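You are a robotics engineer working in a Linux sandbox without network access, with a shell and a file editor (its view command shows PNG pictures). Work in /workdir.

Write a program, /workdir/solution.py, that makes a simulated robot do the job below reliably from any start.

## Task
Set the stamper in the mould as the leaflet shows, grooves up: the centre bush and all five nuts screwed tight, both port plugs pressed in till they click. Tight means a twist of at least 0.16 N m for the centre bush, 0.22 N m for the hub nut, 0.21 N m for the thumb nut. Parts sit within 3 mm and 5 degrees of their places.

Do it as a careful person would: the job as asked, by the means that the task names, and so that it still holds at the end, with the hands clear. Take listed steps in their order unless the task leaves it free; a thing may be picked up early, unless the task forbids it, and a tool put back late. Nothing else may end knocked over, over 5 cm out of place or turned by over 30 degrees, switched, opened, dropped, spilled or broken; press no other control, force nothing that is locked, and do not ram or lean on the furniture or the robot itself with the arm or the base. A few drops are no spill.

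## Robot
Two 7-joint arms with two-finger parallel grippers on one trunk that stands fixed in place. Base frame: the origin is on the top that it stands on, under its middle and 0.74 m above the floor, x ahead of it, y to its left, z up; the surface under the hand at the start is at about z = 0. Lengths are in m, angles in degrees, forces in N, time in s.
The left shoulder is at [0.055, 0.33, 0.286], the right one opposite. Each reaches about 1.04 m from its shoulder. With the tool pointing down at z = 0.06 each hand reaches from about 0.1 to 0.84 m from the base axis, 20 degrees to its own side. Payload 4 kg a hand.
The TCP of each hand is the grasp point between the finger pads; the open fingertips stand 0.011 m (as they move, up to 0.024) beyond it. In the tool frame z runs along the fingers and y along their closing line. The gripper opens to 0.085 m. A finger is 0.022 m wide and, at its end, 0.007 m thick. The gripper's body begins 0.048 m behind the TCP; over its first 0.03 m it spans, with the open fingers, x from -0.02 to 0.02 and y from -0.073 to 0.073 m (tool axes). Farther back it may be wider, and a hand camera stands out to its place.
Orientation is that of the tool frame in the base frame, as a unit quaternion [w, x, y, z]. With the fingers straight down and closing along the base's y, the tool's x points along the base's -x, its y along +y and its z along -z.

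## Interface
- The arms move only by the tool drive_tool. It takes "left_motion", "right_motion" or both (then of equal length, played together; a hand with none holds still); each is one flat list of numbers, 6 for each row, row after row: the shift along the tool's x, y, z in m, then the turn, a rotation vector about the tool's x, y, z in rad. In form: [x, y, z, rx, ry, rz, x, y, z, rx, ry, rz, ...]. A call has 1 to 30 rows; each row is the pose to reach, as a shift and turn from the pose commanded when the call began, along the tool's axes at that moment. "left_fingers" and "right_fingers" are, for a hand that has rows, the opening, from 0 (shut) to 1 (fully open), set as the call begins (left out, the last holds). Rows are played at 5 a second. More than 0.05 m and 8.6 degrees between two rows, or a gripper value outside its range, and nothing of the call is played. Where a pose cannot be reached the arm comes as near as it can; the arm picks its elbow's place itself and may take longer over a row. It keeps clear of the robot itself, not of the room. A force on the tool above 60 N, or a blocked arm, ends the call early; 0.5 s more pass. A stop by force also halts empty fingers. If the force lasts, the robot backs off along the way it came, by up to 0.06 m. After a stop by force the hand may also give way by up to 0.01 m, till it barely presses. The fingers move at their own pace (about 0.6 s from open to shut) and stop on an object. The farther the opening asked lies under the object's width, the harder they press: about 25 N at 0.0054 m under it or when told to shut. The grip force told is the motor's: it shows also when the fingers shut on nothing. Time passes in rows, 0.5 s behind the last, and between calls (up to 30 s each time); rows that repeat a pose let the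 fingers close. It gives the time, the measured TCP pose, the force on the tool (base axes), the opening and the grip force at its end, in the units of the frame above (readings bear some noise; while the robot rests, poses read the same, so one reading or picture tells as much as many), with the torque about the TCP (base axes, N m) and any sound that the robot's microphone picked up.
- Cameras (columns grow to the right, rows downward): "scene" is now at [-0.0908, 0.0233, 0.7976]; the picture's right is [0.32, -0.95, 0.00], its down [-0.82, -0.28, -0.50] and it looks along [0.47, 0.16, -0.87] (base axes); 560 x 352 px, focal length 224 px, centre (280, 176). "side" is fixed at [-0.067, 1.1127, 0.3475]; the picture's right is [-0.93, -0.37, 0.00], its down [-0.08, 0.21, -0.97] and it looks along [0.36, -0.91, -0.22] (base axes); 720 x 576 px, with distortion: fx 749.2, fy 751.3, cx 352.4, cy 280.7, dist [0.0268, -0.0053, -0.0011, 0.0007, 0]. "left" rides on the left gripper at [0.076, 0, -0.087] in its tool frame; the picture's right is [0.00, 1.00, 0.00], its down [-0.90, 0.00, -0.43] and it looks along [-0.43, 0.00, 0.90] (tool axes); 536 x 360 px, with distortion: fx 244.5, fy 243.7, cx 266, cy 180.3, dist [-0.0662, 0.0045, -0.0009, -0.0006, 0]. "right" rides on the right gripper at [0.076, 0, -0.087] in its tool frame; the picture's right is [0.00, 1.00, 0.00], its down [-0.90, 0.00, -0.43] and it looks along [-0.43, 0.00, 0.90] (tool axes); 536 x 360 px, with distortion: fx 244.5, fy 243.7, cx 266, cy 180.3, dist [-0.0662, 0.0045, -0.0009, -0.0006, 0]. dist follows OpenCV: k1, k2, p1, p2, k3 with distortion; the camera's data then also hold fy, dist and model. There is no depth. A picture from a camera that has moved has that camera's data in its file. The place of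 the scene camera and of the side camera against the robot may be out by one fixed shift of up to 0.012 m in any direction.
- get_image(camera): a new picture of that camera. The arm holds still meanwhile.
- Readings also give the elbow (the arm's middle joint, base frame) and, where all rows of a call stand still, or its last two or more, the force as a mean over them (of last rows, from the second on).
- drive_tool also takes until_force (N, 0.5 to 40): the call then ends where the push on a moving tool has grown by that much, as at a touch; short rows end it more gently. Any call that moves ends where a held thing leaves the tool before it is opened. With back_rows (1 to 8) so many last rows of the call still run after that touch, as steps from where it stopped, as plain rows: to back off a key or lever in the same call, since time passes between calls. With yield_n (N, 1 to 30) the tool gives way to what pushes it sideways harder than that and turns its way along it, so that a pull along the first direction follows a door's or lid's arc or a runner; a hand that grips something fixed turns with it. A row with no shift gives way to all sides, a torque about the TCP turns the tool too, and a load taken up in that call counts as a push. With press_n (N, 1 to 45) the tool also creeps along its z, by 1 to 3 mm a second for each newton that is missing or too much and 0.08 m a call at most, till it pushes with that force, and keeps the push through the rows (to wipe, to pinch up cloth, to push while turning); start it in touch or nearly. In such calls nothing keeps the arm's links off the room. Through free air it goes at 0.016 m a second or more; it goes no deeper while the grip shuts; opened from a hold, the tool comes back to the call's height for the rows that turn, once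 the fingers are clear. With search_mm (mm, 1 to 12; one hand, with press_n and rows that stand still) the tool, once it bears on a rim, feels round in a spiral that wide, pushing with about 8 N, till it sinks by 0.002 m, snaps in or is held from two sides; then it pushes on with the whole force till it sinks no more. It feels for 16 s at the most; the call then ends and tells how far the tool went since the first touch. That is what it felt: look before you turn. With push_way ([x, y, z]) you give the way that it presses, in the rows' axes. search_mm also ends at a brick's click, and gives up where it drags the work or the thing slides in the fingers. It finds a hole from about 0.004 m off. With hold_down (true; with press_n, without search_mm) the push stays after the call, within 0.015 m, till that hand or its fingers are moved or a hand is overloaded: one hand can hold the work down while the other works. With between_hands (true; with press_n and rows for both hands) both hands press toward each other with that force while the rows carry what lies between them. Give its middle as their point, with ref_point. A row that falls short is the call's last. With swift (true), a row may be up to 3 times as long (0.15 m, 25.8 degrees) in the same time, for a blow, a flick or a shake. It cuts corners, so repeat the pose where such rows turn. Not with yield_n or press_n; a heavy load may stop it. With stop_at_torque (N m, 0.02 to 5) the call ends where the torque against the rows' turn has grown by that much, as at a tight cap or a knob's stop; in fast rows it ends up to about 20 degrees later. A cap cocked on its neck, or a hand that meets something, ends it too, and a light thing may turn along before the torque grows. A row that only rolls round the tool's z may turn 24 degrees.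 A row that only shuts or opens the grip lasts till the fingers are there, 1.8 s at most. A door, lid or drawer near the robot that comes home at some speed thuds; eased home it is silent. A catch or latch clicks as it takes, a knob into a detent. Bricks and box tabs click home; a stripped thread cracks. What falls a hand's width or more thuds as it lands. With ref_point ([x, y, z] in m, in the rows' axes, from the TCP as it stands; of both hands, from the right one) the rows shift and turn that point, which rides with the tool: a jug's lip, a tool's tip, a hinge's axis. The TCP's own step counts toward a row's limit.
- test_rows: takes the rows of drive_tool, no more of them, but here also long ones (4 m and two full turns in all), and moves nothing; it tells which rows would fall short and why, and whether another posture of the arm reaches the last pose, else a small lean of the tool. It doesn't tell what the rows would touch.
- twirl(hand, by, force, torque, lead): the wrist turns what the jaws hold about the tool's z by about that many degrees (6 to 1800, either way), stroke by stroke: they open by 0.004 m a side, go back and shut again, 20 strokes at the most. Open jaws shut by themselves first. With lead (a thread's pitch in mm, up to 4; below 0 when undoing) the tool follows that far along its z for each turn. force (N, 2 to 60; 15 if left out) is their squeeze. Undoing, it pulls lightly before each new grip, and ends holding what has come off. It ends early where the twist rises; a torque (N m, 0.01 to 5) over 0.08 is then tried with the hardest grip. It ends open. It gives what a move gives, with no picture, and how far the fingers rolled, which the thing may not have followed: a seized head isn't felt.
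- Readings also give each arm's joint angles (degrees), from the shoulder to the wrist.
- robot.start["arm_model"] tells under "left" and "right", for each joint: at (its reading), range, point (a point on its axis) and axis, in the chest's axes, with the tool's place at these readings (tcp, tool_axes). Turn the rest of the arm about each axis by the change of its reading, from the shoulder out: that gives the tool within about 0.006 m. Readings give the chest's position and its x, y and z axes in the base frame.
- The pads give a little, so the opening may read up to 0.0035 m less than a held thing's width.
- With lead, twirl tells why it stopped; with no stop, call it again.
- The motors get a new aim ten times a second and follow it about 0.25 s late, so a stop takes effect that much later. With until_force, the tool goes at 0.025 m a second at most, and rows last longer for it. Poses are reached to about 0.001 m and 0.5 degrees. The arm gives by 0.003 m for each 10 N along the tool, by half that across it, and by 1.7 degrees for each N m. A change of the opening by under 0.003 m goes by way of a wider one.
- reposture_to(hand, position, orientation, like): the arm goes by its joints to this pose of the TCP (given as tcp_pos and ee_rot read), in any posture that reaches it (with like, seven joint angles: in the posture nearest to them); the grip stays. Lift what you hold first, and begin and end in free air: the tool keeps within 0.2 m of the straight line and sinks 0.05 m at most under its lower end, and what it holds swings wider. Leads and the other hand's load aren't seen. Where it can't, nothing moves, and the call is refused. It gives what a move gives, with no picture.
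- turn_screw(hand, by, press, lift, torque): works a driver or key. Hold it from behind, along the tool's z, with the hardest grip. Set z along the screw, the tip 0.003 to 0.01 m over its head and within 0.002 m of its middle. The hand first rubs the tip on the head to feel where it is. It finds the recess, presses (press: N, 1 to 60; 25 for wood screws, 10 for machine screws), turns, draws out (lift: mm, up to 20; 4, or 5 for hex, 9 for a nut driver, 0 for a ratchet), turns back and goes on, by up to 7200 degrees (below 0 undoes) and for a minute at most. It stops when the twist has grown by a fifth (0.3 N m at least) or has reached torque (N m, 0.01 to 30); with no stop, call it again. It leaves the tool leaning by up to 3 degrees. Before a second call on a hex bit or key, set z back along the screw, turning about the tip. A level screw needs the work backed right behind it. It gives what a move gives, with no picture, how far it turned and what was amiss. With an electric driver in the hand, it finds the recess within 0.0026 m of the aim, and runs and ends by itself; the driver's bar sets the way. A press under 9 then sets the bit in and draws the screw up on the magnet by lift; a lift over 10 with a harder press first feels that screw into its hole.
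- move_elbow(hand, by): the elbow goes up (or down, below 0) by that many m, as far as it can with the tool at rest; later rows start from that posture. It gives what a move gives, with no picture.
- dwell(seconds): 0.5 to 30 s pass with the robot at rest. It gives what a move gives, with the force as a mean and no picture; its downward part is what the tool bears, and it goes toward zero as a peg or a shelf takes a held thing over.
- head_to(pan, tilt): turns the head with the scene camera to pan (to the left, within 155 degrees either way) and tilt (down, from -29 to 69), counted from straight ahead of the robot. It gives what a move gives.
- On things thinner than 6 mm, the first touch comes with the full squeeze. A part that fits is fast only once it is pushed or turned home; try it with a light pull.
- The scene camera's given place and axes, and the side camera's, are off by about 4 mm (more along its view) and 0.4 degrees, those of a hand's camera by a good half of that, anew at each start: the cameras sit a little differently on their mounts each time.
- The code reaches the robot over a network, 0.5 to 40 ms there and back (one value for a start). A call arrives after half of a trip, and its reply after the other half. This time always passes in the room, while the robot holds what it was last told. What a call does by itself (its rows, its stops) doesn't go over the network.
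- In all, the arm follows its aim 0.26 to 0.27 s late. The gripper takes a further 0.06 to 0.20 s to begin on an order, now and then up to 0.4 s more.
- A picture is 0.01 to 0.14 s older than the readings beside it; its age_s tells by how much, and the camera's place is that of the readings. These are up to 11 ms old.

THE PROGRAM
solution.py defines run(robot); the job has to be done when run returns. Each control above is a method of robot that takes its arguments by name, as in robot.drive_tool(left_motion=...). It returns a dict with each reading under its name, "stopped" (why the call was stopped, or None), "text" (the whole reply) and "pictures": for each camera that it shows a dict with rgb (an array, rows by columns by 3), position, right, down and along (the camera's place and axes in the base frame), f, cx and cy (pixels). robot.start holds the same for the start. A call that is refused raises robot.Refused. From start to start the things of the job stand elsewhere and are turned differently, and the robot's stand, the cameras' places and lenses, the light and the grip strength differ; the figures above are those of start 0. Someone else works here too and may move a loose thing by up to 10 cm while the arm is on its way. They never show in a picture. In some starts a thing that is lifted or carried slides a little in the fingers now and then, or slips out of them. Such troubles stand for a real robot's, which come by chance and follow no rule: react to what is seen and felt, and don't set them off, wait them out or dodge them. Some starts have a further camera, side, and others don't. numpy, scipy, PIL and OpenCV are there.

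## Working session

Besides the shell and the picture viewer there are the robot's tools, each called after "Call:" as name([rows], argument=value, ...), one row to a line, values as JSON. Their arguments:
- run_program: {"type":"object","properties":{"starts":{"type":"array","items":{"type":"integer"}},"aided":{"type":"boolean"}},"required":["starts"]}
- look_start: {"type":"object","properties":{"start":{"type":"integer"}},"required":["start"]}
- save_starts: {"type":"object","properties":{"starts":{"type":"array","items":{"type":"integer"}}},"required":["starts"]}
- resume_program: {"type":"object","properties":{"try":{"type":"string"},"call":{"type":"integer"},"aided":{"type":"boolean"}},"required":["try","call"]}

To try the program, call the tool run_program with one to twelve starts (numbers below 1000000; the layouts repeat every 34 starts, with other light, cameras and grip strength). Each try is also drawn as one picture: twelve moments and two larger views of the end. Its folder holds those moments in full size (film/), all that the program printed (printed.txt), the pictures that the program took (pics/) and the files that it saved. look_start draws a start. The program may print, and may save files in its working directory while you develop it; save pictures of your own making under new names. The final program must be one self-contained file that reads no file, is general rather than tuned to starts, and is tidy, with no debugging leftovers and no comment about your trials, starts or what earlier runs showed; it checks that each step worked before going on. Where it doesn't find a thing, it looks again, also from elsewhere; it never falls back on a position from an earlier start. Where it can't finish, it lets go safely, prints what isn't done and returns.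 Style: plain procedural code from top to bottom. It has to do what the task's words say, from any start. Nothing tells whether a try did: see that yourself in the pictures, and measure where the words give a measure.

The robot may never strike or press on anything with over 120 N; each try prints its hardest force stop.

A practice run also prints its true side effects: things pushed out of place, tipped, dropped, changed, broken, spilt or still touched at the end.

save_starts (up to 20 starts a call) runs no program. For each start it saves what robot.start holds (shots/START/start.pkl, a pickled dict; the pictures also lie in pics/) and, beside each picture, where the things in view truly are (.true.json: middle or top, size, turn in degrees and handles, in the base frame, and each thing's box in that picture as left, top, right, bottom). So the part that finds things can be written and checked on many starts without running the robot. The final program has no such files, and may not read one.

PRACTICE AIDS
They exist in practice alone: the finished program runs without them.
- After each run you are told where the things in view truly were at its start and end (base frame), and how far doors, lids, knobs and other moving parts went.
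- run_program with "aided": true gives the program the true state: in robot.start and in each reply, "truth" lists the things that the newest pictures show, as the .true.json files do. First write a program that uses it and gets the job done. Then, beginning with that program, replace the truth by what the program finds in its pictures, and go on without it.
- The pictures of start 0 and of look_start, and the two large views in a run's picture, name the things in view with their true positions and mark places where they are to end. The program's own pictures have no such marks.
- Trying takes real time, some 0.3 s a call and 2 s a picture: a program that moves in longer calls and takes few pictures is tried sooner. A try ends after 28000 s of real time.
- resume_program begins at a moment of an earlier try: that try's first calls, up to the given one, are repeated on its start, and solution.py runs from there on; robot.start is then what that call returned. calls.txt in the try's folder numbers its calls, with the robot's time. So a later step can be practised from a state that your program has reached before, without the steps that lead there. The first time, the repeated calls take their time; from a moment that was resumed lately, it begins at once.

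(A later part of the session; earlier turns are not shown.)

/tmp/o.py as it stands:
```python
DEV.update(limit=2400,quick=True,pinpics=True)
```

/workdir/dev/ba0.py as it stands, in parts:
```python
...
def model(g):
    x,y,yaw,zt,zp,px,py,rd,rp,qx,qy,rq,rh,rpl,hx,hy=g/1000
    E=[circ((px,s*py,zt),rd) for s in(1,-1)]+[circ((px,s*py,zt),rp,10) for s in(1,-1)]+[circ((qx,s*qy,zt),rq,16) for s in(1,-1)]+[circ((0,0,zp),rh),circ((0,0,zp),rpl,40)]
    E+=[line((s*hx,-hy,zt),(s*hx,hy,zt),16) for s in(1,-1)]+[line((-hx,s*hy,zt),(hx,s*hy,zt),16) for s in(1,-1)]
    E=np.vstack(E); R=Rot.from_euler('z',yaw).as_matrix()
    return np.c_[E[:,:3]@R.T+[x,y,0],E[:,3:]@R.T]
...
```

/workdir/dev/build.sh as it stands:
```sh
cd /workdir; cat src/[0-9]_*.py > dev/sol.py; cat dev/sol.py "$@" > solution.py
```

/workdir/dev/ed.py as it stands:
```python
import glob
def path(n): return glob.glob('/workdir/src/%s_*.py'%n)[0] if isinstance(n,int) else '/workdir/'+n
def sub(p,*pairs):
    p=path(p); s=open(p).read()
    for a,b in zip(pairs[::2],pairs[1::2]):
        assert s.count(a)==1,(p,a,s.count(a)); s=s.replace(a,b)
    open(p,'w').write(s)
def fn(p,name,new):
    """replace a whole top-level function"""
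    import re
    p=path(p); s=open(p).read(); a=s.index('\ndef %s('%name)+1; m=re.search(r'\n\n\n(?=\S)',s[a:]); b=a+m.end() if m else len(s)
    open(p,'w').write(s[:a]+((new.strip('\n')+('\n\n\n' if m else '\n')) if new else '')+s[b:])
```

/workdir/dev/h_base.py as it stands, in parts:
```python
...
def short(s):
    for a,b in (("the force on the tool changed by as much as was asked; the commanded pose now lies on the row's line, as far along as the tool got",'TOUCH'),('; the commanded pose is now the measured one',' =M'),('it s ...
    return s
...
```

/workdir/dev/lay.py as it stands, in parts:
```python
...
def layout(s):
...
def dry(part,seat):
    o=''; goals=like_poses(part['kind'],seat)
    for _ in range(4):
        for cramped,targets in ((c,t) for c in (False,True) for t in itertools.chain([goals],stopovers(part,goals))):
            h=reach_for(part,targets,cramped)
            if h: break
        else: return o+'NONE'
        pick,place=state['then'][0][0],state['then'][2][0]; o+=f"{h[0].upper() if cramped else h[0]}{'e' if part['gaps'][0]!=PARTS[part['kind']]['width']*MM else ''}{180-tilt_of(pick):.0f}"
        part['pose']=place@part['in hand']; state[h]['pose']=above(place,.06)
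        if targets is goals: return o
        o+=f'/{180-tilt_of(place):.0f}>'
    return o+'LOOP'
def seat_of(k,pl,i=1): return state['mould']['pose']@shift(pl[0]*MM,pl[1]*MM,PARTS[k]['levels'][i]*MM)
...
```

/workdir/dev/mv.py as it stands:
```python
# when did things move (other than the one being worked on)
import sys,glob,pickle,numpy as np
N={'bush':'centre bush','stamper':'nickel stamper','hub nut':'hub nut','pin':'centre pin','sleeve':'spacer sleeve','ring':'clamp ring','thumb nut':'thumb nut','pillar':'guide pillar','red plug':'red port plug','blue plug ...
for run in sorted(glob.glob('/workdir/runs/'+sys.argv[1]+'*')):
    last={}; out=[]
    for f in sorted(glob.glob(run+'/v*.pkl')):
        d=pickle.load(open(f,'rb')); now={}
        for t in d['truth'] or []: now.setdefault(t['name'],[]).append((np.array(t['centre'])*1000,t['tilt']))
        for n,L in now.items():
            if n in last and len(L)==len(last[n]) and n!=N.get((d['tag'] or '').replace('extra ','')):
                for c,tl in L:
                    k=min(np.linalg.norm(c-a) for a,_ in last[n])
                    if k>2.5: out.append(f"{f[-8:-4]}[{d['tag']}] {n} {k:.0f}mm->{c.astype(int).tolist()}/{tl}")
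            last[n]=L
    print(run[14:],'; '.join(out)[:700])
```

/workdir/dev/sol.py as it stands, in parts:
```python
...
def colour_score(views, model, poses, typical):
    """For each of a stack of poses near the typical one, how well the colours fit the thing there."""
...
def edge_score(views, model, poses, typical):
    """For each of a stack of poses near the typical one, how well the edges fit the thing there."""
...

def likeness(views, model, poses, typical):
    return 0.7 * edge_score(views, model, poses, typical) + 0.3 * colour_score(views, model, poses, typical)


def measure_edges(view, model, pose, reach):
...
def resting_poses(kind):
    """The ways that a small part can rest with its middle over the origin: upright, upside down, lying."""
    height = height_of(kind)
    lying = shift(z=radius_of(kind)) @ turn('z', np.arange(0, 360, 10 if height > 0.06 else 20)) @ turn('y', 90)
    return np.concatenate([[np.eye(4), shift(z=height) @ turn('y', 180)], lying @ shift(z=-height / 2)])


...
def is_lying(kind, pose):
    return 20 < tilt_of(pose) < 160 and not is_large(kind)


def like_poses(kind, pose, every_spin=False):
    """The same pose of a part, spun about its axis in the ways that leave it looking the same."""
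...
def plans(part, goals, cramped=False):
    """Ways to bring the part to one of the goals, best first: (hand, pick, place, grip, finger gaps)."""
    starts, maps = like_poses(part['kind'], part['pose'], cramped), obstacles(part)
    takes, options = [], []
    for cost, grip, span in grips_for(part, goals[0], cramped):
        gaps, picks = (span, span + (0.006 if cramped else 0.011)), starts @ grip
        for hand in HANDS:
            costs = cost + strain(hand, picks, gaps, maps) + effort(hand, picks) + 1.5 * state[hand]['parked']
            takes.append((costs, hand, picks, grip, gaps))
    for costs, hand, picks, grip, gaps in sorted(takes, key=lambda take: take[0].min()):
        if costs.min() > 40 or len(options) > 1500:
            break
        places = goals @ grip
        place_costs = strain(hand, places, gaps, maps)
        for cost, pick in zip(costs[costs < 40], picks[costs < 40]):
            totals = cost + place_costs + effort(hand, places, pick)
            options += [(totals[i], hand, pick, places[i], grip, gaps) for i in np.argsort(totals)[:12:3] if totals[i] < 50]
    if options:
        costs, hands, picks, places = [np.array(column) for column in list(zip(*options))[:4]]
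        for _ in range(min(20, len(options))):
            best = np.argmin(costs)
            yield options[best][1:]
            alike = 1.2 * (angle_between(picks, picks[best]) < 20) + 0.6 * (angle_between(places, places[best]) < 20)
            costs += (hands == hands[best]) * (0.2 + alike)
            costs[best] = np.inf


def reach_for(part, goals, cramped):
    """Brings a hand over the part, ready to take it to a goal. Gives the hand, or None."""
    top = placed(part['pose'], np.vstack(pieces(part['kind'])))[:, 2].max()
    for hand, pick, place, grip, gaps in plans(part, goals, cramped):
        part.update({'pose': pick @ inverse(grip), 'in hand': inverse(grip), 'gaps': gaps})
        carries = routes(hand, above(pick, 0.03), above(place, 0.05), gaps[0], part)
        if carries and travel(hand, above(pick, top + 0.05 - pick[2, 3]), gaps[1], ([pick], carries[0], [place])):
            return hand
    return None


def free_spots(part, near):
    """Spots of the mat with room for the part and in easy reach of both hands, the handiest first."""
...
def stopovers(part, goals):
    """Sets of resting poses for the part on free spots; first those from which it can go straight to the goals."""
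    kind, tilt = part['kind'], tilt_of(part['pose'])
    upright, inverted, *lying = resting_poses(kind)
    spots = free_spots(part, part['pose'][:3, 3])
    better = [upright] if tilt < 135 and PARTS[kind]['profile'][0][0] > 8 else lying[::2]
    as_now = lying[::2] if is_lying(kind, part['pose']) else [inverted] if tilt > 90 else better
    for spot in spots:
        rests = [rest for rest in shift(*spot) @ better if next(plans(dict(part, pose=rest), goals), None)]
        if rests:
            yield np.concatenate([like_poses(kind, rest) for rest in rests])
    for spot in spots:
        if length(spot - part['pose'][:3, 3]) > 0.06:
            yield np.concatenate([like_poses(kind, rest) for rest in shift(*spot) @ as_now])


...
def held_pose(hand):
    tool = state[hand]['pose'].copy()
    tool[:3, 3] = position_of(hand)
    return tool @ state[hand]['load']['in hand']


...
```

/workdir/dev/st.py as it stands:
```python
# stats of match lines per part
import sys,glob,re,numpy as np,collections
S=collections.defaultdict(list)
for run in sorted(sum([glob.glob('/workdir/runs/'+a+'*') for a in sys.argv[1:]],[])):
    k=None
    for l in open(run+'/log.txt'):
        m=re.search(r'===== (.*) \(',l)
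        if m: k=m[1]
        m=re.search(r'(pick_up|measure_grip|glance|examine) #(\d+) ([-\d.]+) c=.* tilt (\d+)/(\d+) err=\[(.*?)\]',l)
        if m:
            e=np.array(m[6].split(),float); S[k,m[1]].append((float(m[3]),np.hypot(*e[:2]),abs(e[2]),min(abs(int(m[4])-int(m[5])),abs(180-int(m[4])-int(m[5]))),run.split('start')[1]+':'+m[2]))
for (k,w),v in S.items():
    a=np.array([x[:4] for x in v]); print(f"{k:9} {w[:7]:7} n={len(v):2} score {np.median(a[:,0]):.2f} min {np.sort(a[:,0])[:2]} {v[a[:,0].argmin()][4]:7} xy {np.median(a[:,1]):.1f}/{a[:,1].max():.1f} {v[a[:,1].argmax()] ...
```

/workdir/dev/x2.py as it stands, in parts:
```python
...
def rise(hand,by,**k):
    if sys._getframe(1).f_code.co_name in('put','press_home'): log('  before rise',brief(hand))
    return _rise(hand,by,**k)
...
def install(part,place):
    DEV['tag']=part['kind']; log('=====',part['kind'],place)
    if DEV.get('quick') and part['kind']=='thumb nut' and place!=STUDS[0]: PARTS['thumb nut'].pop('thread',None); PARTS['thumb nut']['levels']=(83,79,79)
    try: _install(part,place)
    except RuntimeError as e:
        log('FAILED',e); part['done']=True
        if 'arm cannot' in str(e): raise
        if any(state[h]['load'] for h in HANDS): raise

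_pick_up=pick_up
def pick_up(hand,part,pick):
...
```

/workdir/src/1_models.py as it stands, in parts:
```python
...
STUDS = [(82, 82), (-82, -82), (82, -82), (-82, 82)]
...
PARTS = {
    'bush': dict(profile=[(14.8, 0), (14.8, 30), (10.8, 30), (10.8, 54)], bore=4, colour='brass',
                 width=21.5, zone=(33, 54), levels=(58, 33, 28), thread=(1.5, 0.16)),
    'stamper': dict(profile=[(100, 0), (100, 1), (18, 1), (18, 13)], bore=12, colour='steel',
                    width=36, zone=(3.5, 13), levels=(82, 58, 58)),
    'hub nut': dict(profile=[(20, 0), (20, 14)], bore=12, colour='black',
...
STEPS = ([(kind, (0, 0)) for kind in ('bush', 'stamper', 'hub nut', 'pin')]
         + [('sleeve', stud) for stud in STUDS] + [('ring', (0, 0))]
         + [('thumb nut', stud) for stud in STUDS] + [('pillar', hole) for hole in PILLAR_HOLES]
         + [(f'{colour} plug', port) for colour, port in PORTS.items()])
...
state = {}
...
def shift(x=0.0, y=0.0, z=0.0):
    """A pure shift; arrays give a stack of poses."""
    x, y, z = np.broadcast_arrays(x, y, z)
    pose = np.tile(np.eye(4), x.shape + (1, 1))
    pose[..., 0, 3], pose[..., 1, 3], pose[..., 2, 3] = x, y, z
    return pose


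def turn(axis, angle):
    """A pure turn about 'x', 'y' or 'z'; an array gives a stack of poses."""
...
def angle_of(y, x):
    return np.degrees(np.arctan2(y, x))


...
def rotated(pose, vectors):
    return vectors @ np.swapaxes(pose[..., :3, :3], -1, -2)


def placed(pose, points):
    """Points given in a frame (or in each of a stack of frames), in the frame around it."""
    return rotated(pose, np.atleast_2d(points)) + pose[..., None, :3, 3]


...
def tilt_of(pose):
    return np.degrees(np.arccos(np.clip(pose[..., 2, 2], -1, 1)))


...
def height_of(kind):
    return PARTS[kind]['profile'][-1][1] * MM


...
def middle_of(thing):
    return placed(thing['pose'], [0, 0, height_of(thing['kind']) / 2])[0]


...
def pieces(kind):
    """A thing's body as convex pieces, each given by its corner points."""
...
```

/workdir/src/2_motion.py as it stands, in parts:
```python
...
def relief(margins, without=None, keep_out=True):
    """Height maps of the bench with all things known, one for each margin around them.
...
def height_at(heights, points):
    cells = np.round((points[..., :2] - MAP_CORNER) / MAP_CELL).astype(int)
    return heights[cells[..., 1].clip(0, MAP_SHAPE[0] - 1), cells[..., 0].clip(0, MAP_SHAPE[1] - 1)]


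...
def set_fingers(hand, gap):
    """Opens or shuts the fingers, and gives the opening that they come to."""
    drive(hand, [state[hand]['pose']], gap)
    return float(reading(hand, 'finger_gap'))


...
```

```bash
cd /workdir; python3 - <<'E'
import sys; sys.path.insert(0,'dev')
from ed import *
sub(5,"best first: (hand, pick, place, grip, finger gaps)","best first: (cost, hand, pick, place, grip, finger gaps)","yield options[best][1:]","yield options[best]","    for hand, pick, place, grip, gaps in plans(","    for _, hand, pick, place, grip, gaps in plans(",
"""        rests = [rest for rest in shift(*spot) @ better if next(plans(dict(part, pose=rest), goals), None)]
        if rests:
            yield np.concatenate([like_poses(kind, rest) for rest in rests])
""","""        rests = shift(*spot) @ better
        costs = np.array([next(plans(dict(part, pose=rest), goals), [np.inf])[0] for rest in rests])
        if costs.min() < np.inf:
            yield np.concatenate([like_poses(kind, rest) for rest in rests[costs < costs.min() + 2]])
""")
E
sh dev/build.sh; cd dev; cat > drop.py <<'E'
from lay import *
rng=np.random.default_rng(int(sys.argv[1])); out=[]
for n in range(int(sys.argv[2])):
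    s=rng.integers(34); P=layout(s); i=rng.choice([0,2,3,4,5,6,7,9,10,11,12,13,14,15,15,13])
    for k,pl in STEPS[:i]: P[k].pop()['pose']=seat_of(k,pl,2)
    k,pl=STEPS[i]; part=P[k].pop(); seat=seat_of(k,pl); H,=relief([0],without=part,keep_out=False); body=np.vstack(pieces(k)); body=np.vstack([body*[1,1,f]+[0,0,(1-f)*height_of(k)/2] for f in (1,.6,.2)]); a=part['pose'][:3,3]
    def ok(p,z): h=height_at(H,placed(p,body)); return h.max()<=z+1e-4 and (h>z-1e-4).mean()>.8
    while True:
        c=a+(seat[:3,3]-a)*rng.random()+rng.normal(0,.05,3); z=float(height_at(H,c)); R=resting_poses(k)
        w={'bush':(.2,.05),'hub nut':(.9,0),'sleeve':(.15,0),'thumb nut':(.4,.5),'red plug':(.02,.15)}.get(k,(0,0)); u=rng.random()
        p=shift(*c[:2],z)@turn('z',rng.random()*360)@R[0 if u<w[0] else 1 if u<sum(w) else 2]
        if z<.06 and not .04<z<.05 and c[0]>0 and c[0]<seat_of(k,(0,0))[0,3]+.15 and ok(p,z): break
    wall=0
    if rng.random()<.5:
        d=rotated(p,np.array([0,1.,0]))*rng.choice([-1,1])*.001
        for j in range(120):
            if not ok(shift(*d)@p,z) or not 0<p[0,3]<.5: wall=1; break
            p=shift(*d)@p
    part['pose']=p; t=time.time(); m=middle_of(part)*1000; r=dry(part,seat)
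    print(s,k,m.round(),'rel',(m-seat_of(k,(0,0))[:3,3]*1000).round()[:2],'tilt %.0f dir %.0f'%(tilt_of(p),angle_of(p[1,2],p[0,2])),'wall'*wall,r,round(time.time()-t),'s',flush=True)
E
(timeout 500 python3 drop.py 1 90 > /tmp/a.txt & timeout 500 python3 drop.py 2 90 > /tmp/b.txt; wait); cat /tmp/a.txt /tmp/b.txt > /tmp/c.txt; wc -l /tmp/c.txt; grep -E 'NONE|LOOP' /tmp/c.txt | sed -E 's/  +/ /g'; echo; grep -E ' [LR]e?[0-9]' /tmp/c.txt | sed -E 's/  +/ /g'| head -14
```

```text
180 /tmp/c.txt
4 pillar [266. -63. 11.] rel [-94. 207.] tilt 90 dir -178 NONE 29 s
17 sleeve [102. 289. 16.] rel [-258. 359.] tilt 0 dir 0 wall NONE 9 s
5 sleeve [332. 212. 37.] rel [-28. 132.] tilt 90 dir -88 r15/15>r10/10>r10/10>r10/10>LOOP 5 s
7 red plug [223. 126. 11.] rel [-137. -104.] tilt 90 dir -117 NONE 13 s
19 bush [317. 83. 43.] rel [-43. 103.] tilt 90 dir -116 wall NONE 8 s
33 bush [ 249. -124. 43.] rel [-111. 46.] tilt 90 dir 94 wall l25/25>l25/25>l25/25>r15/75>LOOP 6 s
1 pillar [274. 321. 11.] rel [-86. 291.] tilt 90 dir 83 wall NONE 21 s
22 pillar [ 353. -303. 70.] rel [ -7. -33.] tilt 90 dir 3 wall NONE 25 s
19 bush [ 56. 112. 15.] rel [-304. 132.] tilt 90 dir -97 r15/15>r10/10>r10/10>r10/10>LOOP 6 s
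1 bush [323. 125. 43.] rel [-37. 95.] tilt 90 dir 23 wall NONE 7 s

16 thumb nut [ 256. -346. 14.] rel [-104. -176.] tilt 90 dir -174 wall Le0/0>l35 5 s
15 red plug [ 388. -103. 70.] rel [28. 67.] tilt 90 dir 152 wall Le40/0>l30 8 s
32 sleeve [327. 201. 9.] rel [ 17. 171.] tilt 90 dir -0 wall Le0/0>L14/10>r45/45>r16 10 s
4 sleeve [249. -93. 9.] rel [-111. 177.] tilt 90 dir 151 wall R14/80>r0 5 s
4 thumb nut [ 299. -488. 8.] rel [ -61. -218.] tilt 180 dir 113 wall R0/0>l45/45>l35 13 s
11 sleeve [353. 1. 9.] rel [ -7. 171.] tilt 90 dir -3 wall Re0/0>l25 5 s
11 red plug [ 319. -117. 70.] rel [-41. 53.] tilt 90 dir -153 L28 6 s
2 sleeve [330. -56. 37.] rel [-30. 114.] tilt 90 dir -99 wall R10/10>l40/50>l0 6 s
16 pillar [307. 181. 11.] rel [-53. 351.] tilt 90 dir -151 wall L31 10 s
12 sleeve [228. 224. 9.] rel [-132. 144.] tilt 90 dir -97 wall Re0/0>r15/15>r20/70>r0 6 s
15 sleeve [244. 164. 42.] rel [-116. 334.] tilt 0 dir 0 wall R8 2 s
25 pillar [ 444. -395. 39.] rel [ 84. -125.] tilt 90 dir -13 R10/0>l45 13 s
15 sleeve [266. 217. 35.] rel [-94. 387.] tilt 90 dir 73 wall Re20/0>l40/50>l0 5 s
22 red plug [ 474. -240. 45.] rel [114. 30.] tilt 180 dir 38 wall L0/0>l40/50>l45 16 s
```

```bash
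cd /workdir; python3 - <<'E'
import sys; sys.path.insert(0,'dev')
from ed import *
fn(5,'stopovers','''
def handy_rests(part, rests, goals):
    """Those of the resting poses from which the part is most easily brought to the goals, in all their spins."""
    costs = np.array([next(plans(dict(part, pose=rest), goals), [np.inf])[0] for rest in rests])
    return np.array([pose for rest in rests[costs < costs.min() + 2] for pose in like_poses(part['kind'], rest)])


def stopovers(part, goals):
    """Sets of resting poses for the part on free spots: one move short of the goals, then two moves short."""
    kind, tilt = part['kind'], tilt_of(part['pose'])
    upright, inverted, *lying = resting_poses(kind)
    better = [upright] if tilt < 135 and PARTS[kind]['profile'][0][0] > 8 else lying[::2]
    as_now = lying[::2] if is_lying(kind, part['pose']) else [inverted] if tilt > 90 else better
    last_stops = []
    for spot in free_spots(part, part['pose'][:3, 3]):
        rests = handy_rests(part, shift(*spot) @ better, goals)
        if len(rests):
            last_stops.append((spot, rests))
            yield rests
    for spot, onward in last_stops:
        rests = handy_rests(part, shift(*spot) @ as_now, onward)
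        if len(rests):
            yield rests
''')
sub(3,"""def likeness(views, model, poses, typical):
    return 0.7 * edge_score(views, model, poses, typical) + 0.3 * colour_score(views, model, poses, typical)""","""def likeness(views, model, poses, typical):
    if model[0] in ('pin', 'pillar'):  # polished steel takes the colour of what it mirrors
        return edge_score(views, model, poses, typical)
    return 0.7 * edge_score(views, model, poses, typical) + 0.3 * colour_score(views, model, poses, typical)""")
s=open('dev/x2.py').read(); a=s.index('_pick_up=pick_up'); b=s.index('exp=run')
s=s[:a]+'''_drive=drive; RNG=np.random.default_rng()
def drive(hand,poses,gap=None,**o):
    L=state[hand]['load']
    if L and sys._getframe(1).f_code.co_name=='travel' and len(poses)>5 and not L.get('tried'):
        L['tried']=1
        if RNG.random()<DEV.get('drop',{}).get(L['kind'],0):
            k=RNG.integers(1,len(poses)-3); _drive(hand,poses[:k]); log('DROP',L['kind'],held_pose(hand)[:3,3]*1000); _drive(hand,poses[k:k+3],L['gaps'][0]+(.03 if L['kind']=='ring' else .008)); rise(hand,.06); set_fingers(hand,0)
            return 'the held thing left the tool'
    return _drive(hand,poses,gap,**o)
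'''+s[b:]
s=s.replace("part['kind']=='thumb nut' and place!=STUDS[0]","part['kind']=='thumb nut' and (place!=STUDS[0] or DEV['quick']==2)")
s=s.replace("    DEV['tag']=part['kind']; log(","    if part['kind'] not in DEV.get('only',PARTS): return\n    DEV['tag']=part['kind']; log(")
open('dev/x2.py','w').write(s)
E
echo "DEV.update(limit=1500,quick=2,only=('ring','red plug','blue plug'))
PARTS['ring']['levels']=(82,28,28)" > /tmp/o.py; grep -n "lug\|106" src/1_models.py | head
```

```text
53:    'ring': dict(profile=[(106, 0), (106, 12)], bore=88, colour='orange',
59:    'red plug': dict(PLUG, colour='red'),
60:    'blue plug': dict(PLUG, colour='blue')}
66:         + [(f'{colour} plug', port) for colour, port in PORTS.items()])
219:        return [block((-106, 106), (-75, 75), (0, 25))]
221:        band = np.stack([circle(0, 0, z, r, 32)[:, :3] for r in (88, 106) for z in (0, 12)], 1)
```

```bash
cd /workdir
echo "DEV.update(limit=3600,quick=2,drop={'pin':.6,'pillar':.45,'sleeve':.15,'thumb nut':.2,'bush':.35,'hub nut':.35,'blue plug':.5})" > /tmp/o.py; sh dev/build.sh dev/h_base.py dev/x2.py /tmp/o.py; cd dev; timeout 300 python3 lay.py 6 26 3
```

```text
6 [0.36 0.23] 1.11 red plug:l45/45>l35 4 s
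26 [0.36 0.03] 1.06 red plug:r45/45>l0/0>r50 5 s
3 [ 0.36 -0.27] 1.08 red plug:r15/15>l35 4 s
```

Call:
run_program(starts=[15,0,3,6,26,20,14,25], aided=true)

```text
start 15: the program ran to its end; ended at 1362 s after 748 calls; force stops 0; side effects: none; picture: runs/021_start15/film.png
truly, at the start (base frame, m): guide pillar middle [0.289, 0.224, 0.053], turned 63.0 degrees; guide pillar middle [0.263, 0.171, 0.053], turned 63.0 degrees; nickel stamper middle [0.482, 0.173, 0.051], turned 86.0 degrees; centre pin middle [0.236, 0.117, 0.042], turned 63.0 degrees; clamp ring middle [0.49, -0.51, 0.031], turned -87.0 degrees; spacer sleeve middle [0.222, 0.202, 0.042], turned 63.0 degrees; spacer sleeve middle [0.2, 0.158, 0.042], turned 63.0 degrees; spacer sleeve middle [0.177, 0.113, 0.042], turned 63.0 degrees; spacer sleeve middle [0.155, 0.068, 0.042], turned 63.0 degrees; centre bush middle [0.25, 0.251, 0.053], turned 128.0 degrees; hub nut middle [0.288, -0.476, 0.033], turned -92.0 degrees; thumb nut middle [0.238, -0.402, 0.034], turned 85.0 degrees; thumb nut middle [0.233, -0.452, 0.034], turned 85.0 degrees; thumb nut middle [0.229, -0.502, 0.034], turned 85.0 degrees; thumb nut middle [0.224, -0.552, 0.034], turned 85.0 degrees; red port plug middle [0.355, -0.369, 0.011], turned -176.0 degrees
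truly, at the end (base frame, m): guide pillar middle [0.401, 0.126, 0.011], turned 72.0 degrees; guide pillar middle [0.444, -0.304, 0.055], turned -113.0 degrees; nickel stamper middle [0.36, -0.17, 0.065], turned 44.0 degrees; centre pin middle [0.276, 0.079, 0.018], turned 67.0 degrees; clamp ring middle [0.359, -0.171, 0.065], turned 0.0 degrees; spacer sleeve middle [0.277, -0.088, 0.044], turned 39.0 degrees; spacer sleeve middle [0.442, -0.252, 0.044], turned -26.0 degrees; spacer sleeve middle [0.277, -0.251, 0.044], turned 16.0 degrees; spacer sleeve middle [0.441, -0.087, 0.044], turned 53.0 degrees; centre bush middle [0.359, -0.17, 0.055], turned 100.0 degrees; hub nut middle [0.359, -0.17, 0.078], turned -70.0 degrees; thumb nut middle [0.441, -0.088, 0.087], turned 144.0 degrees; thumb nut middle [0.277, -0.252, 0.087], turned 137.0 degrees; thumb nut middle [0.441, -0.252, 0.087], turned 150.0 degrees; thumb nut middle [0.277, -0.088, 0.087], turned -176.0 degrees; red port plug middle [0.314, -0.035, 0.031], turned -138.0 degrees
The stamper is set.

start 0: the program ran to its end; ended at 1120 s after 602 calls; force stops 0; side effects: none; picture: runs/021_start0/film.png
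truly, at the start (base frame, m): guide pillar middle [0.234, 0.635, 0.053], turned 78.0 degrees; guide pillar middle [0.221, 0.577, 0.053], turned 78.0 degrees; nickel stamper middle [0.434, 0.537, 0.051], turned 85.0 degrees; centre pin middle [0.209, 0.518, 0.042], turned 78.0 degrees; clamp ring middle [0.446, -0.091, 0.031], turned -90.0 degrees; spacer sleeve middle [0.175, 0.597, 0.042], turned 78.0 degrees; spacer sleeve middle [0.164, 0.548, 0.042], turned 78.0 degrees; spacer sleeve middle [0.153, 0.499, 0.042], turned 78.0 degrees; spacer sleeve middle [0.142, 0.451, 0.042], turned 78.0 degrees; centre bush middle [0.189, 0.428, 0.053], turned 146.0 degrees; hub nut middle [0.296, -0.081, 0.033], turned -120.0 degrees; thumb nut middle [0.241, -0.005, 0.034], turned 91.0 degrees; thumb nut middle [0.241, -0.055, 0.034], turned 91.0 degrees; thumb nut middle [0.242, -0.105, 0.034], turned 91.0 degrees; thumb nut middle [0.242, -0.155, 0.034], turned 91.0 degrees; red port plug middle [0.326, -0.235, 0.028], turned 32.0 degrees
truly, at the end (base frame, m): guide pillar middle [0.234, 0.635, 0.053], turned 78.0 degrees; guide pillar middle [0.221, 0.577, 0.053], turned 78.0 degrees; nickel stamper middle [0.36, 0.23, 0.065], turned 45.0 degrees; centre pin middle [0.359, 0.23, 0.066], turned 22.0 degrees; clamp ring middle [0.359, 0.23, 0.065], turned 0.0 degrees; spacer sleeve middle [0.277, 0.312, 0.044], turned 48.0 degrees; spacer sleeve middle [0.44, 0.148, 0.044], turned -8.0 degrees; spacer sleeve middle [0.277, 0.148, 0.044], turned 60.0 degrees; spacer sleeve middle [0.441, 0.312, 0.044], turned 108.0 degrees; centre bush middle [0.359, 0.23, 0.055], turned -77.0 degrees; hub nut middle [0.359, 0.23, 0.078], turned -120.0 degrees; thumb nut middle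 [0.441, 0.312, 0.087], turned 150.0 degrees; thumb nut middle [0.277, 0.148, 0.087], turned 111.0 degrees; thumb nut middle [0.441, 0.148, 0.087], turned 94.0 degrees; thumb nut middle [0.277, 0.312, 0.087], turned 122.0 degrees; red port plug middle [0.314, 0.365, 0.031], turned -86.0 degrees
The stamper is set.

start 3: the program ran to its end; ended at 1053 s after 576 calls; force stops 0; side effects: none; picture: runs/021_start3/film.png
truly, at the start (base frame, m): guide pillar middle [0.302, 0.169, 0.053], turned 90.0 degrees; guide pillar middle [0.302, 0.109, 0.053], turned 90.0 degrees; nickel stamper middle [0.45, 0.049, 0.051], turned 91.0 degrees; centre pin middle [0.302, 0.049, 0.042], turned 90.0 degrees; clamp ring middle [0.424, -0.607, 0.031], turned -81.0 degrees; spacer sleeve middle [0.252, 0.119, 0.042], turned 90.0 degrees; spacer sleeve middle [0.252, 0.069, 0.042], turned 90.0 degrees; spacer sleeve middle [0.252, 0.019, 0.042], turned 90.0 degrees; spacer sleeve middle [0.251, -0.031, 0.042], turned 90.0 degrees; centre bush middle [0.303, -0.021, 0.053], turned 90.0 degrees; hub nut middle [0.212, -0.561, 0.033], turned 104.0 degrees; thumb nut middle [0.149, -0.525, 0.034], turned 104.0 degrees; thumb nut middle [0.162, -0.574, 0.034], turned 104.0 degrees; thumb nut middle [0.174, -0.622, 0.034], turned 104.0 degrees; thumb nut middle [0.186, -0.671, 0.034], turned 104.0 degrees; red port plug middle [0.121, -0.715, 0.011], turned -88.0 degrees
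truly, at the end (base frame, m): guide pillar middle [0.403, 0.189, 0.011], turned 43.0 degrees; guide pillar middle [0.445, -0.135, 0.055], turned 51.0 degrees; nickel stamper middle [0.36, -0.269, 0.065], turned 51.0 degrees; centre pin middle [0.359, -0.27, 0.066], turned 37.0 degrees; clamp ring middle [0.359, -0.27, 0.065], turned 0.0 degrees; spacer sleeve middle [0.277, -0.188, 0.044], turned 39.0 degrees; spacer sleeve middle [0.441, -0.352, 0.044], turned -10.0 degrees; spacer sleeve middle [0.278, -0.352, 0.044], turned 52.0 degrees; spacer sleeve middle [0.441, -0.188, 0.044], turned 51.0 degrees; centre bush middle [0.359, -0.27, 0.055], turned 52.0 degrees; hub nut middle [0.359, -0.27, 0.078], turned 130.0 degrees; thumb nut middle [0.441, -0.187, 0.087], turned -148.0 degrees; thumb nut middle [0.277, -0.352, 0.087], turned 165.0 degrees; thumb nut middle [0.441, -0.352, 0.087], turned 164.0 degrees; thumb nut middle [0.277, -0.188, 0.087], turned -156.0 degrees; red port plug middle [0.314, -0.135, 0.031], turned -94.0 degrees
The stamper is set.

start 6: the program ran to its end; ended at 1812 s after 1030 calls; force stops 0; side effects: none; picture: runs/021_start6/film.png
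truly, at the start (base frame, m): guide pillar middle [0.245, 0.617, 0.053], turned 76.0 degrees; guide pillar middle [0.231, 0.558, 0.053], turned 76.0 degrees; nickel stamper middle [0.446, 0.587, 0.051], turned 100.0 degrees; centre pin middle [0.217, 0.5, 0.042], turned 76.0 degrees; clamp ring middle [0.406, -0.068, 0.031], turned -94.0 degrees; spacer sleeve middle [0.185, 0.58, 0.042], turned 76.0 degrees; spacer sleeve middle [0.173, 0.531, 0.042], turned 76.0 degrees; spacer sleeve middle [0.162, 0.483, 0.042], turned 76.0 degrees; spacer sleeve middle [0.15, 0.434, 0.042], turned 76.0 degrees; centre bush middle [0.203, 0.432, 0.053], turned 76.0 degrees; hub nut middle [0.179, -0.021, 0.033], turned 99.0 degrees; thumb nut middle [0.12, 0.021, 0.034], turned 99.0 degrees; thumb nut middle [0.127, -0.029, 0.034], turned 99.0 degrees; thumb nut middle [0.135, -0.078, 0.034], turned 99.0 degrees; thumb nut middle [0.142, -0.128, 0.034], turned 99.0 degrees; red port plug middle [0.141, -0.254, 0.017], turned 139.0 degrees
truly, at the end (base frame, m): guide pillar middle [0.236, 0.54, 0.011], turned -112.0 degrees; guide pillar middle [0.444, 0.095, 0.055], turned -154.0 degrees; nickel stamper middle [0.36, 0.23, 0.065], turned 52.0 degrees; centre pin middle [0.359, 0.23, 0.066], turned 17.0 degrees; clamp ring middle [0.359, 0.23, 0.065], turned -90.0 degrees; spacer sleeve middle [0.363, 0.686, 0.034], turned -48.0 degrees; spacer sleeve middle [0.442, 0.148, 0.044], turned -34.0 degrees; spacer sleeve middle [0.278, 0.148, 0.044], turned 60.0 degrees; spacer sleeve middle [0.442, 0.312, 0.044], turned 107.0 degrees; centre bush middle [0.359, 0.23, 0.055], turned 33.0 degrees; hub nut middle [0.359, 0.23, 0.078], turned 119.0 degrees; thumb nut middle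 [0.441, 0.312, 0.087], turned 149.0 degrees; thumb nut middle [0.277, 0.148, 0.087], turned 145.0 degrees; thumb nut middle [0.226, -0.083, 0.013], turned 58.0 degrees; thumb nut middle [0.277, 0.312, 0.087], turned 168.0 degrees; red port plug middle [0.314, 0.365, 0.031], turned -116.0 degrees
The stamper is set.

start 26: the program ran to its end; ended at 1061 s after 607 calls; force stops 0; side effects: none; picture: runs/021_start26/film.png
truly, at the start (base frame, m): guide pillar middle [0.292, 0.476, 0.053], turned 84.0 degrees; guide pillar middle [0.286, 0.416, 0.053], turned 84.0 degrees; nickel stamper middle [0.486, 0.366, 0.051], turned 93.0 degrees; centre pin middle [0.28, 0.357, 0.042], turned 84.0 degrees; clamp ring middle [0.449, -0.28, 0.031], turned -90.0 degrees; spacer sleeve middle [0.237, 0.431, 0.042], turned 84.0 degrees; spacer sleeve middle [0.232, 0.382, 0.042], turned 84.0 degrees; spacer sleeve middle [0.227, 0.332, 0.042], turned 84.0 degrees; spacer sleeve middle [0.222, 0.282, 0.042], turned 84.0 degrees; centre bush middle [0.276, 0.307, 0.053], turned 2.0 degrees; hub nut middle [0.258, -0.268, 0.033], turned 104.0 degrees; thumb nut middle [0.195, -0.232, 0.034], turned 104.0 degrees; thumb nut middle [0.207, -0.281, 0.034], turned 104.0 degrees; thumb nut middle [0.219, -0.329, 0.034], turned 104.0 degrees; thumb nut middle [0.231, -0.378, 0.034], turned 104.0 degrees; red port plug middle [0.37, -0.515, 0.017], turned -130.0 degrees
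truly, at the end (base frame, m): guide pillar middle [0.443, 0.165, 0.055], turned 45.0 degrees; guide pillar middle [0.444, -0.105, 0.055], turned 13.0 degrees; nickel stamper middle [0.359, 0.03, 0.065], turned 43.0 degrees; centre pin middle [0.359, 0.03, 0.066], turned 28.0 degrees; clamp ring middle [0.359, 0.03, 0.065], turned 0.0 degrees; spacer sleeve middle [0.278, 0.112, 0.044], turned 24.0 degrees; spacer sleeve middle [0.441, -0.052, 0.044], turned -14.0 degrees; spacer sleeve middle [0.277, -0.051, 0.044], turned 63.0 degrees; spacer sleeve middle [0.441, 0.113, 0.044], turned 55.0 degrees; centre bush middle [0.359, 0.03, 0.055], turned -33.0 degrees; hub nut middle [0.359, 0.03, 0.078], turned 110.0 degrees; thumb nut middle [0.441, 0.112, 0.087], turned 164.0 degrees; thumb nut middle [0.277, -0.052, 0.087], turned 121.0 degrees; thumb nut middle [0.441, -0.052, 0.087], turned 134.0 degrees; thumb nut middle [0.277, 0.112, 0.087], turned 141.0 degrees; red port plug middle [0.314, 0.165, 0.031], turned 95.0 degrees
The stamper is set.

start 20: the program ran to its end; ended at 3622 s after 578 calls; force stops 0; side effects: none; picture: runs/021_start20/film.png
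truly, at the start (base frame, m): guide pillar middle [0.244, 0.678, 0.053], turned 105.0 degrees; guide pillar middle [0.259, 0.62, 0.053], turned 105.0 degrees; nickel stamper middle [0.456, 0.525, 0.051], turned 91.0 degrees; centre pin middle [0.274, 0.562, 0.042], turned 105.0 degrees; clamp ring middle [0.377, -0.061, 0.031], turned -101.0 degrees; spacer sleeve middle [0.208, 0.617, 0.042], turned 105.0 degrees; spacer sleeve middle [0.221, 0.569, 0.042], turned 105.0 degrees; spacer sleeve middle [0.234, 0.52, 0.042], turned 105.0 degrees; spacer sleeve middle [0.247, 0.472, 0.042], turned 105.0 degrees; centre bush middle [0.28, 0.506, 0.053], turned -151.0 degrees; hub nut middle [0.172, -0.037, 0.033], turned 95.0 degrees; thumb nut middle [0.116, 0.009, 0.034], turned 95.0 degrees; thumb nut middle [0.12, -0.041, 0.034], turned 95.0 degrees; thumb nut middle [0.124, -0.091, 0.034], turned 95.0 degrees; thumb nut middle [0.128, -0.141, 0.034], turned 95.0 degrees; red port plug middle [0.105, -0.228, 0.028], turned -173.0 degrees
truly, at the end (base frame, m): guide pillar middle [0.244, 0.678, 0.053], turned 105.0 degrees; guide pillar middle [0.259, 0.62, 0.053], turned 105.0 degrees; nickel stamper middle [0.359, 0.229, 0.065], turned 40.0 degrees; centre pin middle [0.274, 0.562, 0.042], turned 105.0 degrees; clamp ring middle [0.377, -0.061, 0.031], turned -101.0 degrees; spacer sleeve middle [0.208, 0.617, 0.042], turned 105.0 degrees; spacer sleeve middle [0.221, 0.569, 0.042], turned 105.0 degrees; spacer sleeve middle [0.234, 0.52, 0.042], turned 105.0 degrees; spacer sleeve middle [0.246, 0.472, 0.042], turned 105.0 degrees; centre bush middle [0.375, 0.495, 0.014], turned 32.0 degrees; hub nut middle [0.361, 0.228, 0.078], turned -81.0 degrees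; thumb nut middle [0.116, 0.009, 0.034], turned 95.0 degrees; thumb nut middle [0.12, -0.041, 0.034], turned 95.0 degrees; thumb nut middle [0.124, -0.091, 0.034], turned 95.0 degrees; thumb nut middle [0.128, -0.141, 0.034], turned 95.0 degrees; red port plug middle [0.105, -0.228, 0.028], turned -173.0 degrees

start 14: the program ran to its end; ended at 1133 s after 674 calls; force stops 0; side effects: none; picture: runs/021_start14/film.png
truly, at the start (base frame, m): guide pillar middle [0.166, 0.217, 0.053], turned 95.0 degrees; guide pillar middle [0.171, 0.157, 0.053], turned 95.0 degrees; nickel stamper middle [0.404, 0.212, 0.051], turned 115.0 degrees; centre pin middle [0.176, 0.097, 0.042], turned 95.0 degrees; clamp ring middle [0.439, -0.449, 0.031], turned -86.0 degrees; spacer sleeve middle [0.12, 0.163, 0.042], turned 95.0 degrees; spacer sleeve middle [0.124, 0.113, 0.042], turned 95.0 degrees; spacer sleeve middle [0.129, 0.063, 0.042], turned 95.0 degrees; spacer sleeve middle [0.133, 0.013, 0.042], turned 95.0 degrees; centre bush middle [0.184, 0.055, 0.053], turned -62.0 degrees; hub nut middle [0.274, -0.399, 0.033], turned 90.0 degrees; thumb nut middle [0.222, -0.35, 0.034], turned 90.0 degrees; thumb nut middle [0.222, -0.4, 0.034], turned 90.0 degrees; thumb nut middle [0.222, -0.45, 0.034], turned 90.0 degrees; thumb nut middle [0.222, -0.5, 0.034], turned 90.0 degrees; red port plug middle [0.393, -0.294, 0.017], turned -16.0 degrees
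truly, at the end (base frame, m): guide pillar middle [0.444, 0.015, 0.055], turned 91.0 degrees; guide pillar middle [0.445, -0.255, 0.055], turned 59.0 degrees; nickel stamper middle [0.359, -0.12, 0.065], turned 75.0 degrees; centre pin middle [0.359, -0.12, 0.066], turned 101.0 degrees; clamp ring middle [0.359, -0.12, 0.065], turned 0.0 degrees; spacer sleeve middle [0.277, -0.038, 0.044], turned 84.0 degrees; spacer sleeve middle [0.278, -0.202, 0.044], turned 111.0 degrees; spacer sleeve middle [0.441, -0.037, 0.044], turned 125.0 degrees; centre bush middle [0.359, -0.12, 0.055], turned -49.0 degrees; hub nut middle [0.359, -0.12, 0.078], turned 68.0 degrees; thumb nut middle [0.441, -0.038, 0.087], turned 121.0 degrees; thumb nut middle [0.277, -0.202, 0.087], turned -24.0 degrees; thumb nut middle [0.441, -0.202, 0.087], turned 154.0 degrees; thumb nut middle [0.277, -0.038, 0.087], turned -171.0 degrees; red port plug middle [0.314, 0.015, 0.031], turned -4.0 degrees; blue port plug middle [0.314, -0.255, 0.031], turned 31.0 degrees
The stamper is set.

start 25: the program ran to its end; ended at 1087 s after 630 calls; force stops 0; side effects: none; picture: runs/021_start25/film.png
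truly, at the start (base frame, m): guide pillar middle [0.188, 0.169, 0.053], turned 106.0 degrees; guide pillar middle [0.205, 0.112, 0.053], turned 106.0 degrees; nickel stamper middle [0.443, 0.061, 0.051], turned 80.0 degrees; centre pin middle [0.222, 0.054, 0.042], turned 106.0 degrees; clamp ring middle [0.46, -0.619, 0.031], turned -81.0 degrees; spacer sleeve middle [0.154, 0.107, 0.042], turned 106.0 degrees; spacer sleeve middle [0.168, 0.059, 0.042], turned 106.0 degrees; spacer sleeve middle [0.182, 0.011, 0.042], turned 106.0 degrees; spacer sleeve middle [0.197, -0.037, 0.042], turned 106.0 degrees; centre bush middle [0.244, -0.013, 0.053], turned 106.0 degrees; hub nut middle [0.252, -0.686, 0.033], turned 113.0 degrees; thumb nut middle [0.156, -0.5, 0.034], turned 111.0 degrees; thumb nut middle [0.174, -0.547, 0.034], turned 111.0 degrees; thumb nut middle [0.192, -0.594, 0.034], turned 111.0 degrees; thumb nut middle [0.21, -0.64, 0.034], turned 111.0 degrees; red port plug middle [0.318, -0.559, 0.011], turned 117.0 degrees
truly, at the end (base frame, m): guide pillar middle [0.444, -0.134, 0.055], turned 56.0 degrees; guide pillar middle [0.444, -0.405, 0.055], turned 63.0 degrees; nickel stamper middle [0.359, -0.269, 0.065], turned 51.0 degrees; centre pin middle [0.359, -0.27, 0.066], turned 36.0 degrees; clamp ring middle [0.36, -0.27, 0.065], turned 0.0 degrees; spacer sleeve middle [0.441, -0.351, 0.044], turned 95.0 degrees; spacer sleeve middle [0.277, -0.352, 0.044], turned 109.0 degrees; spacer sleeve middle [0.441, -0.188, 0.044], turned 66.0 degrees; centre bush middle [0.359, -0.27, 0.055], turned 63.0 degrees; hub nut middle [0.359, -0.27, 0.078], turned -136.0 degrees; thumb nut middle [0.441, -0.188, 0.087], turned 178.0 degrees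; thumb nut middle [0.277, -0.352, 0.087], turned 173.0 degrees; thumb nut middle [0.441, -0.352, 0.087], turned 174.0 degrees; thumb nut middle [0.277, -0.188, 0.087], turned 178.0 degrees; red port plug middle [0.314, -0.135, 0.031], turned 77.0 degrees; blue port plug middle [0.314, -0.405, 0.031], turned 73.0 degrees
The stamper is set.
```

```bash
cd /workdir; for d in runs/021_*; do echo "$(basename $d): $(grep -E 'DROP|FAILED|Error|REFUSED|left the tool' $d/log.txt | sed -E 's/\[.*//; s/!.*left the tool.*/SLIP/; s/^ *([0-9]+) +[0-9]+/\1/' | head -14| tr '\n' ';') $(tail -1 $d/log.txt | cut -c1-10)"; done
```

```text
021_start0: 148 DROP bush ;731 DROP thumb nut ;902 FAILED no hand can get at the pillar;945 FAILED no hand can get at the pillar; 1119 1193 
021_start14: 510 DROP sleeve ;694    SLIP;846 DROP pillar ; 1133 1153 
021_start15: 297    SLIP;567 DROP pin ;599 FAILED no hand can get at the pin;773 DROP thumb nut ;841 DROP thumb nut ;919 DROP pillar ;954 FAILED no hand can get at the pillar;996 DROP pillar ; 1361 1402 
021_start20: 150 DROP bush ;206 FAILED no hand can get at the bush;261 DROP hub nut ;    if t-T0>DEV.get('limit',400): raise TimeoutError('dev limit');TimeoutError: dev limit; 3622 3611 
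021_start25: 305 DROP hub nut ;636 DROP sleeve ;749 DROP thumb nut ; 1086 1082 
021_start26: 704 DROP thumb nut ; 1060 1057 
021_start3: 723 DROP pillar ;855 FAILED no hand can get at the pillar;977 DROP blue plug ; 1053 1090 
021_start6: 504 DROP sleeve ;584    SLIP;664    SLIP;967 FAILED the sleeve does not go home;1021 DROP thumb nut ;1079    SLIP;1136 FAILED no hand can get at the thumb nut;1381    SLIP;1421 FAILED no hand can get at the pillar;1735 DROP blue plug ; 1811 1827 
```

```bash
cd /workdir; dev/T 021_start0 855 903 log 200 8; dev/T 021_start0 850 903 rd | head -5; echo; dev/T 021_start20 261 3700 log 150 200 | sed -n '1,4p;12,30p'; tail -22 runs/021_start20/log.txt | grep File | awk '{printf "%s ",$NF}'; tail -1 runs/021_start20/log.txt
```

```text
 856 916 put -> True
 856 917 glance #453 0.81 c=[441.2 148.9 86.6] tilt 0/0 err=[0.2 0.9 -0.4] 
 856 917 ===== thumb nut (-82,82)
 863 921 reach_for -> right [44. 0.1 -64. -0. -0. ] cramped=False span=28 to [277.1 312.8 79. ]
 863 922 pick_up #459 1.03 c=[242.2 -154.8 34. ] tilt 0/0 err=[0.2 0.2 0. ] 
 869 927 measure_grip #463 0.87 c=[241.4 -154. 64.7] tilt 0/1 err=[0.4 0. 0.7] d=[-0.6 0. 0. ] 0.1deg
 869 927 pick_up -> True p=[241.9 -154.5 81.7] F=[-0.6 -0.1 -0.2] M=[1. -4. -3.] gap=26.0 g=24.8
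 872 932 measure_grip #466 0.83 c=[276.7 313. 105.4] tilt 0/1 err=[-0.3 -0. 0.4] d=[-0.1 -0. 0.4] 0.1deg
447 850.7 drive_ r travel<go_to_best p [445.6,136.2,123.2] F [-0.2,-0.4,-1.1] M [-0.03,0.02,0.03] gap 25.6 J [-4,68,-58,88,-4,33,-91] 
449 852.3 drive_ r lower<put p [445.8,136.0,113.7] F [-0.4,-0.2,0.2] M [-0.02,-0.01,0.02] gap 25.6 J [-4,70,-58,89,-4,33,-89] 
450 854.3 drive_ r lower<put p [445.7,134.9,107.0] F [-0.5,-0.8,-0.7] M [-0.05,-0.02,-0.02] gap 25.6 J [-5,71,-58,89,-4,32,-88] stopped in (right hand): TOUCH
451 855.5 drive_ r set_fingers<let_go p [445.4,135.6,107.2] F [0.6,-0.5,0.2] M [0.01,-0.02,0.0] gap 33.2 J [-4,70,-58,89,-5,32,-88] 
452 856.8 drive_ r glide<rise p [445.5,135.3,146.6] F [-0.1,0.6,-0.2] M [0.02,0.02,0.02] gap 33.2 J [-5,66,-59,88,-6,35,-90] 

 261 421 DROP hub nut [308.2 88.2 78.7]
 266 424 put -> False
 266 424 let_go foot=152.2 p=[355.4 204.2 177.8] F=[0.7 -1.2 -0.2] M=[-1. 4. 3.] gap=0.2 g=21.5
 268 425 seek hub nut
 308 462 pick_up #199 0.86 c=[310.4 90.5 34.8] tilt 0/0 err=[-0.6 0.5 -0.2] 
 314 467 measure_grip #203 0.74 c=[310.6 90.6 64.7] tilt 0/0 err=[-0.4 0.6 -0.3] d=[0.2 0. -0.1] 0.3deg
 314 467 pick_up -> True p=[310.3 91.1 83.8] F=[-0.9 0.2 -0.4] M=[0. 1. -2.] gap=38.8 g=30.4
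 316 470 measure_grip #206 0.85 c=[358.9 230.4 103.2] tilt 0/0 err=[-1.1 0.4 -0.8] d=[0.1 0. -0. ] 0.1deg
 319 473 let_go foot=73.2 p=[358.6 231.4 98.9] F=[-0.6 -0.6 -1.2] M=[-2. 0. -2.] gap=38.8 g=30.8
 322 474 put -> True
 322 475 glance #211 0.87 c=[358.8 230.3 78.7] tilt 0/0 err=[-0.2 0.3 0.7] 
 327 544 ! #215 fingers rolled: 900.0 | strokes: 6
 394 602 ! #219 fingers rolled: 770.0 | strokes: 5
 456 659 ! #223 fingers rolled: 720.0 | strokes: 5
 518 718 ! #227 fingers rolled: 730.0 | strokes: 5
 580 775 ! #231 fingers rolled: 710.0 | strokes: 5
 642 833 ! #235 fingers rolled: 720.0 | strokes: 5
 704 888 ! #239 fingers rolled: 730.0 | strokes: 5
 769 892 screw_tight -> False
 769 892 seek hub nut
 779 902 sweep_part -> hub nut #253 c=[355. 237.1 78.1] tilt 0/0 err=[-0. 0.1 0.1] 0.98/0/0 0.97/0/0 0.42/87/20 0.40/85/19 0.40/87/20
 779 902 examine -> True c=[355. 237.1 78.2] tilt 0/0 err=[-0. 0.1 0.2]
 779 902 seek -> True
install install g screw_tight take_over_pose f 3622 3611 {'get_image': (155, 104), 'test_rows': (86, 35), 'drive_tool': (273, 303), 'reposture_to': (15, 29), 'twirl': (49, 2866)}
```

```bash
cd /workdir; dev/T 021_start0 875 946 log 220 10; dev/T 021_start0 876 903 rd | head -8; grep -c 'test:' runs/021_start0/log.txt
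```

```text
 876 935 let_go foot=78.1 p=[277.5 312. 104. ] F=[0. -0.2 -0.2] M=[-4. 1. 0.] gap=26.0 g=24.9
 878 937 put -> True
 878 937 glance #471 0.92 c=[277.4 312.4 87.1] tilt 0/0 err=[0.4 0.4 0.1] 
 878 937 ===== pillar (85,135)
 882 939 reach_for -> right [80.8 0.1 29.2 16. 0. ] cramped=False span=22 to [444.2 365.6 10. ]
 882 940 pick_up #474 0.15 c=[145.5 449.3 53. ] tilt 0/0 err=[-75.5 -127.7 -0. ] 
 882 940 pick_up -> False p=[144.3 449.5 148.5] F=[0.6 0. 0.4] M=[-1. -1. 1.] gap=33.7 g=0.1
 882 940 seek pillar
 902 955 sweep_part -> pillar #486 c=[124.7 467.3 16. ] tilt 90/0 err=[-96.3 -109.7 -37. ] 0.50/90/0 0.49/86/117 0.47/86/117 0.20/93/22 0.19/95/22
 902 955 examine -> True c=[124.7 467.3 16. ] tilt 90/0 err=[-96.3 -109.7 -37. ]
468 876.2 drive_ r lower<put p [276.9,311.9,104.4] F [0.0,-0.2,-0.2] M [-0.04,0.01,0.0] gap 26.0 J [65,63,-20,41,18,78,-68] stopped in (right hand): TOUCH
469 877.1 drive_ r set_fingers<let_go p [277.3,313.3,104.4] F [0.1,-0.1,0.4] M [-0.01,-0.01,0.01] gap 39.3 J [65,63,-20,40,18,78,-68] 
470 878.5 drive_ r glide<rise p [277.6,312.4,145.0] F [0.1,-1.0,0.2] M [-0.01,0.02,0.03] gap 39.3 J [66,61,-19,37,17,83,-68] 
473 882.2 drive_ r travel<reach_for p [143.7,449.4,148.9] F [0.6,0.0,0.4] M [-0.01,-0.01,0.01] gap 33.7 J [77,71,-32,18,25,79,24] 
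476 887.0 drive_ r park<travel p [410.6,-279.8,189.5] F [0.6,0.2,0.2] M [0.03,-0.02,0.03] gap 33.7 J [-17,10,-25,122,1,38,17] 
477 891.3 drive_ r park<travel p [-13.8,-744.0,246.8] F [0.3,0.7,-0.3] M [-0.06,-0.01,-0.02] gap 33.7 J [-81,19,26,96,-9,67,10] 
479 894.1 drive_ l travel<go_to_best p [147.2,460.8,123.5] F [-0.1,0.3,-0.2] M [0.0,0.01,0.01] gap 85.0 J [-54,12,5,140,-2,44,1] 
482 897.1 drive_ l travel<go_to_best p [177.4,442.1,157.0] F [-0.4,-0.5,-0.5] M [0.01,0.02,-0.04] gap 85.0 J [-37,4,-12,139,14,50,30] 
0
```

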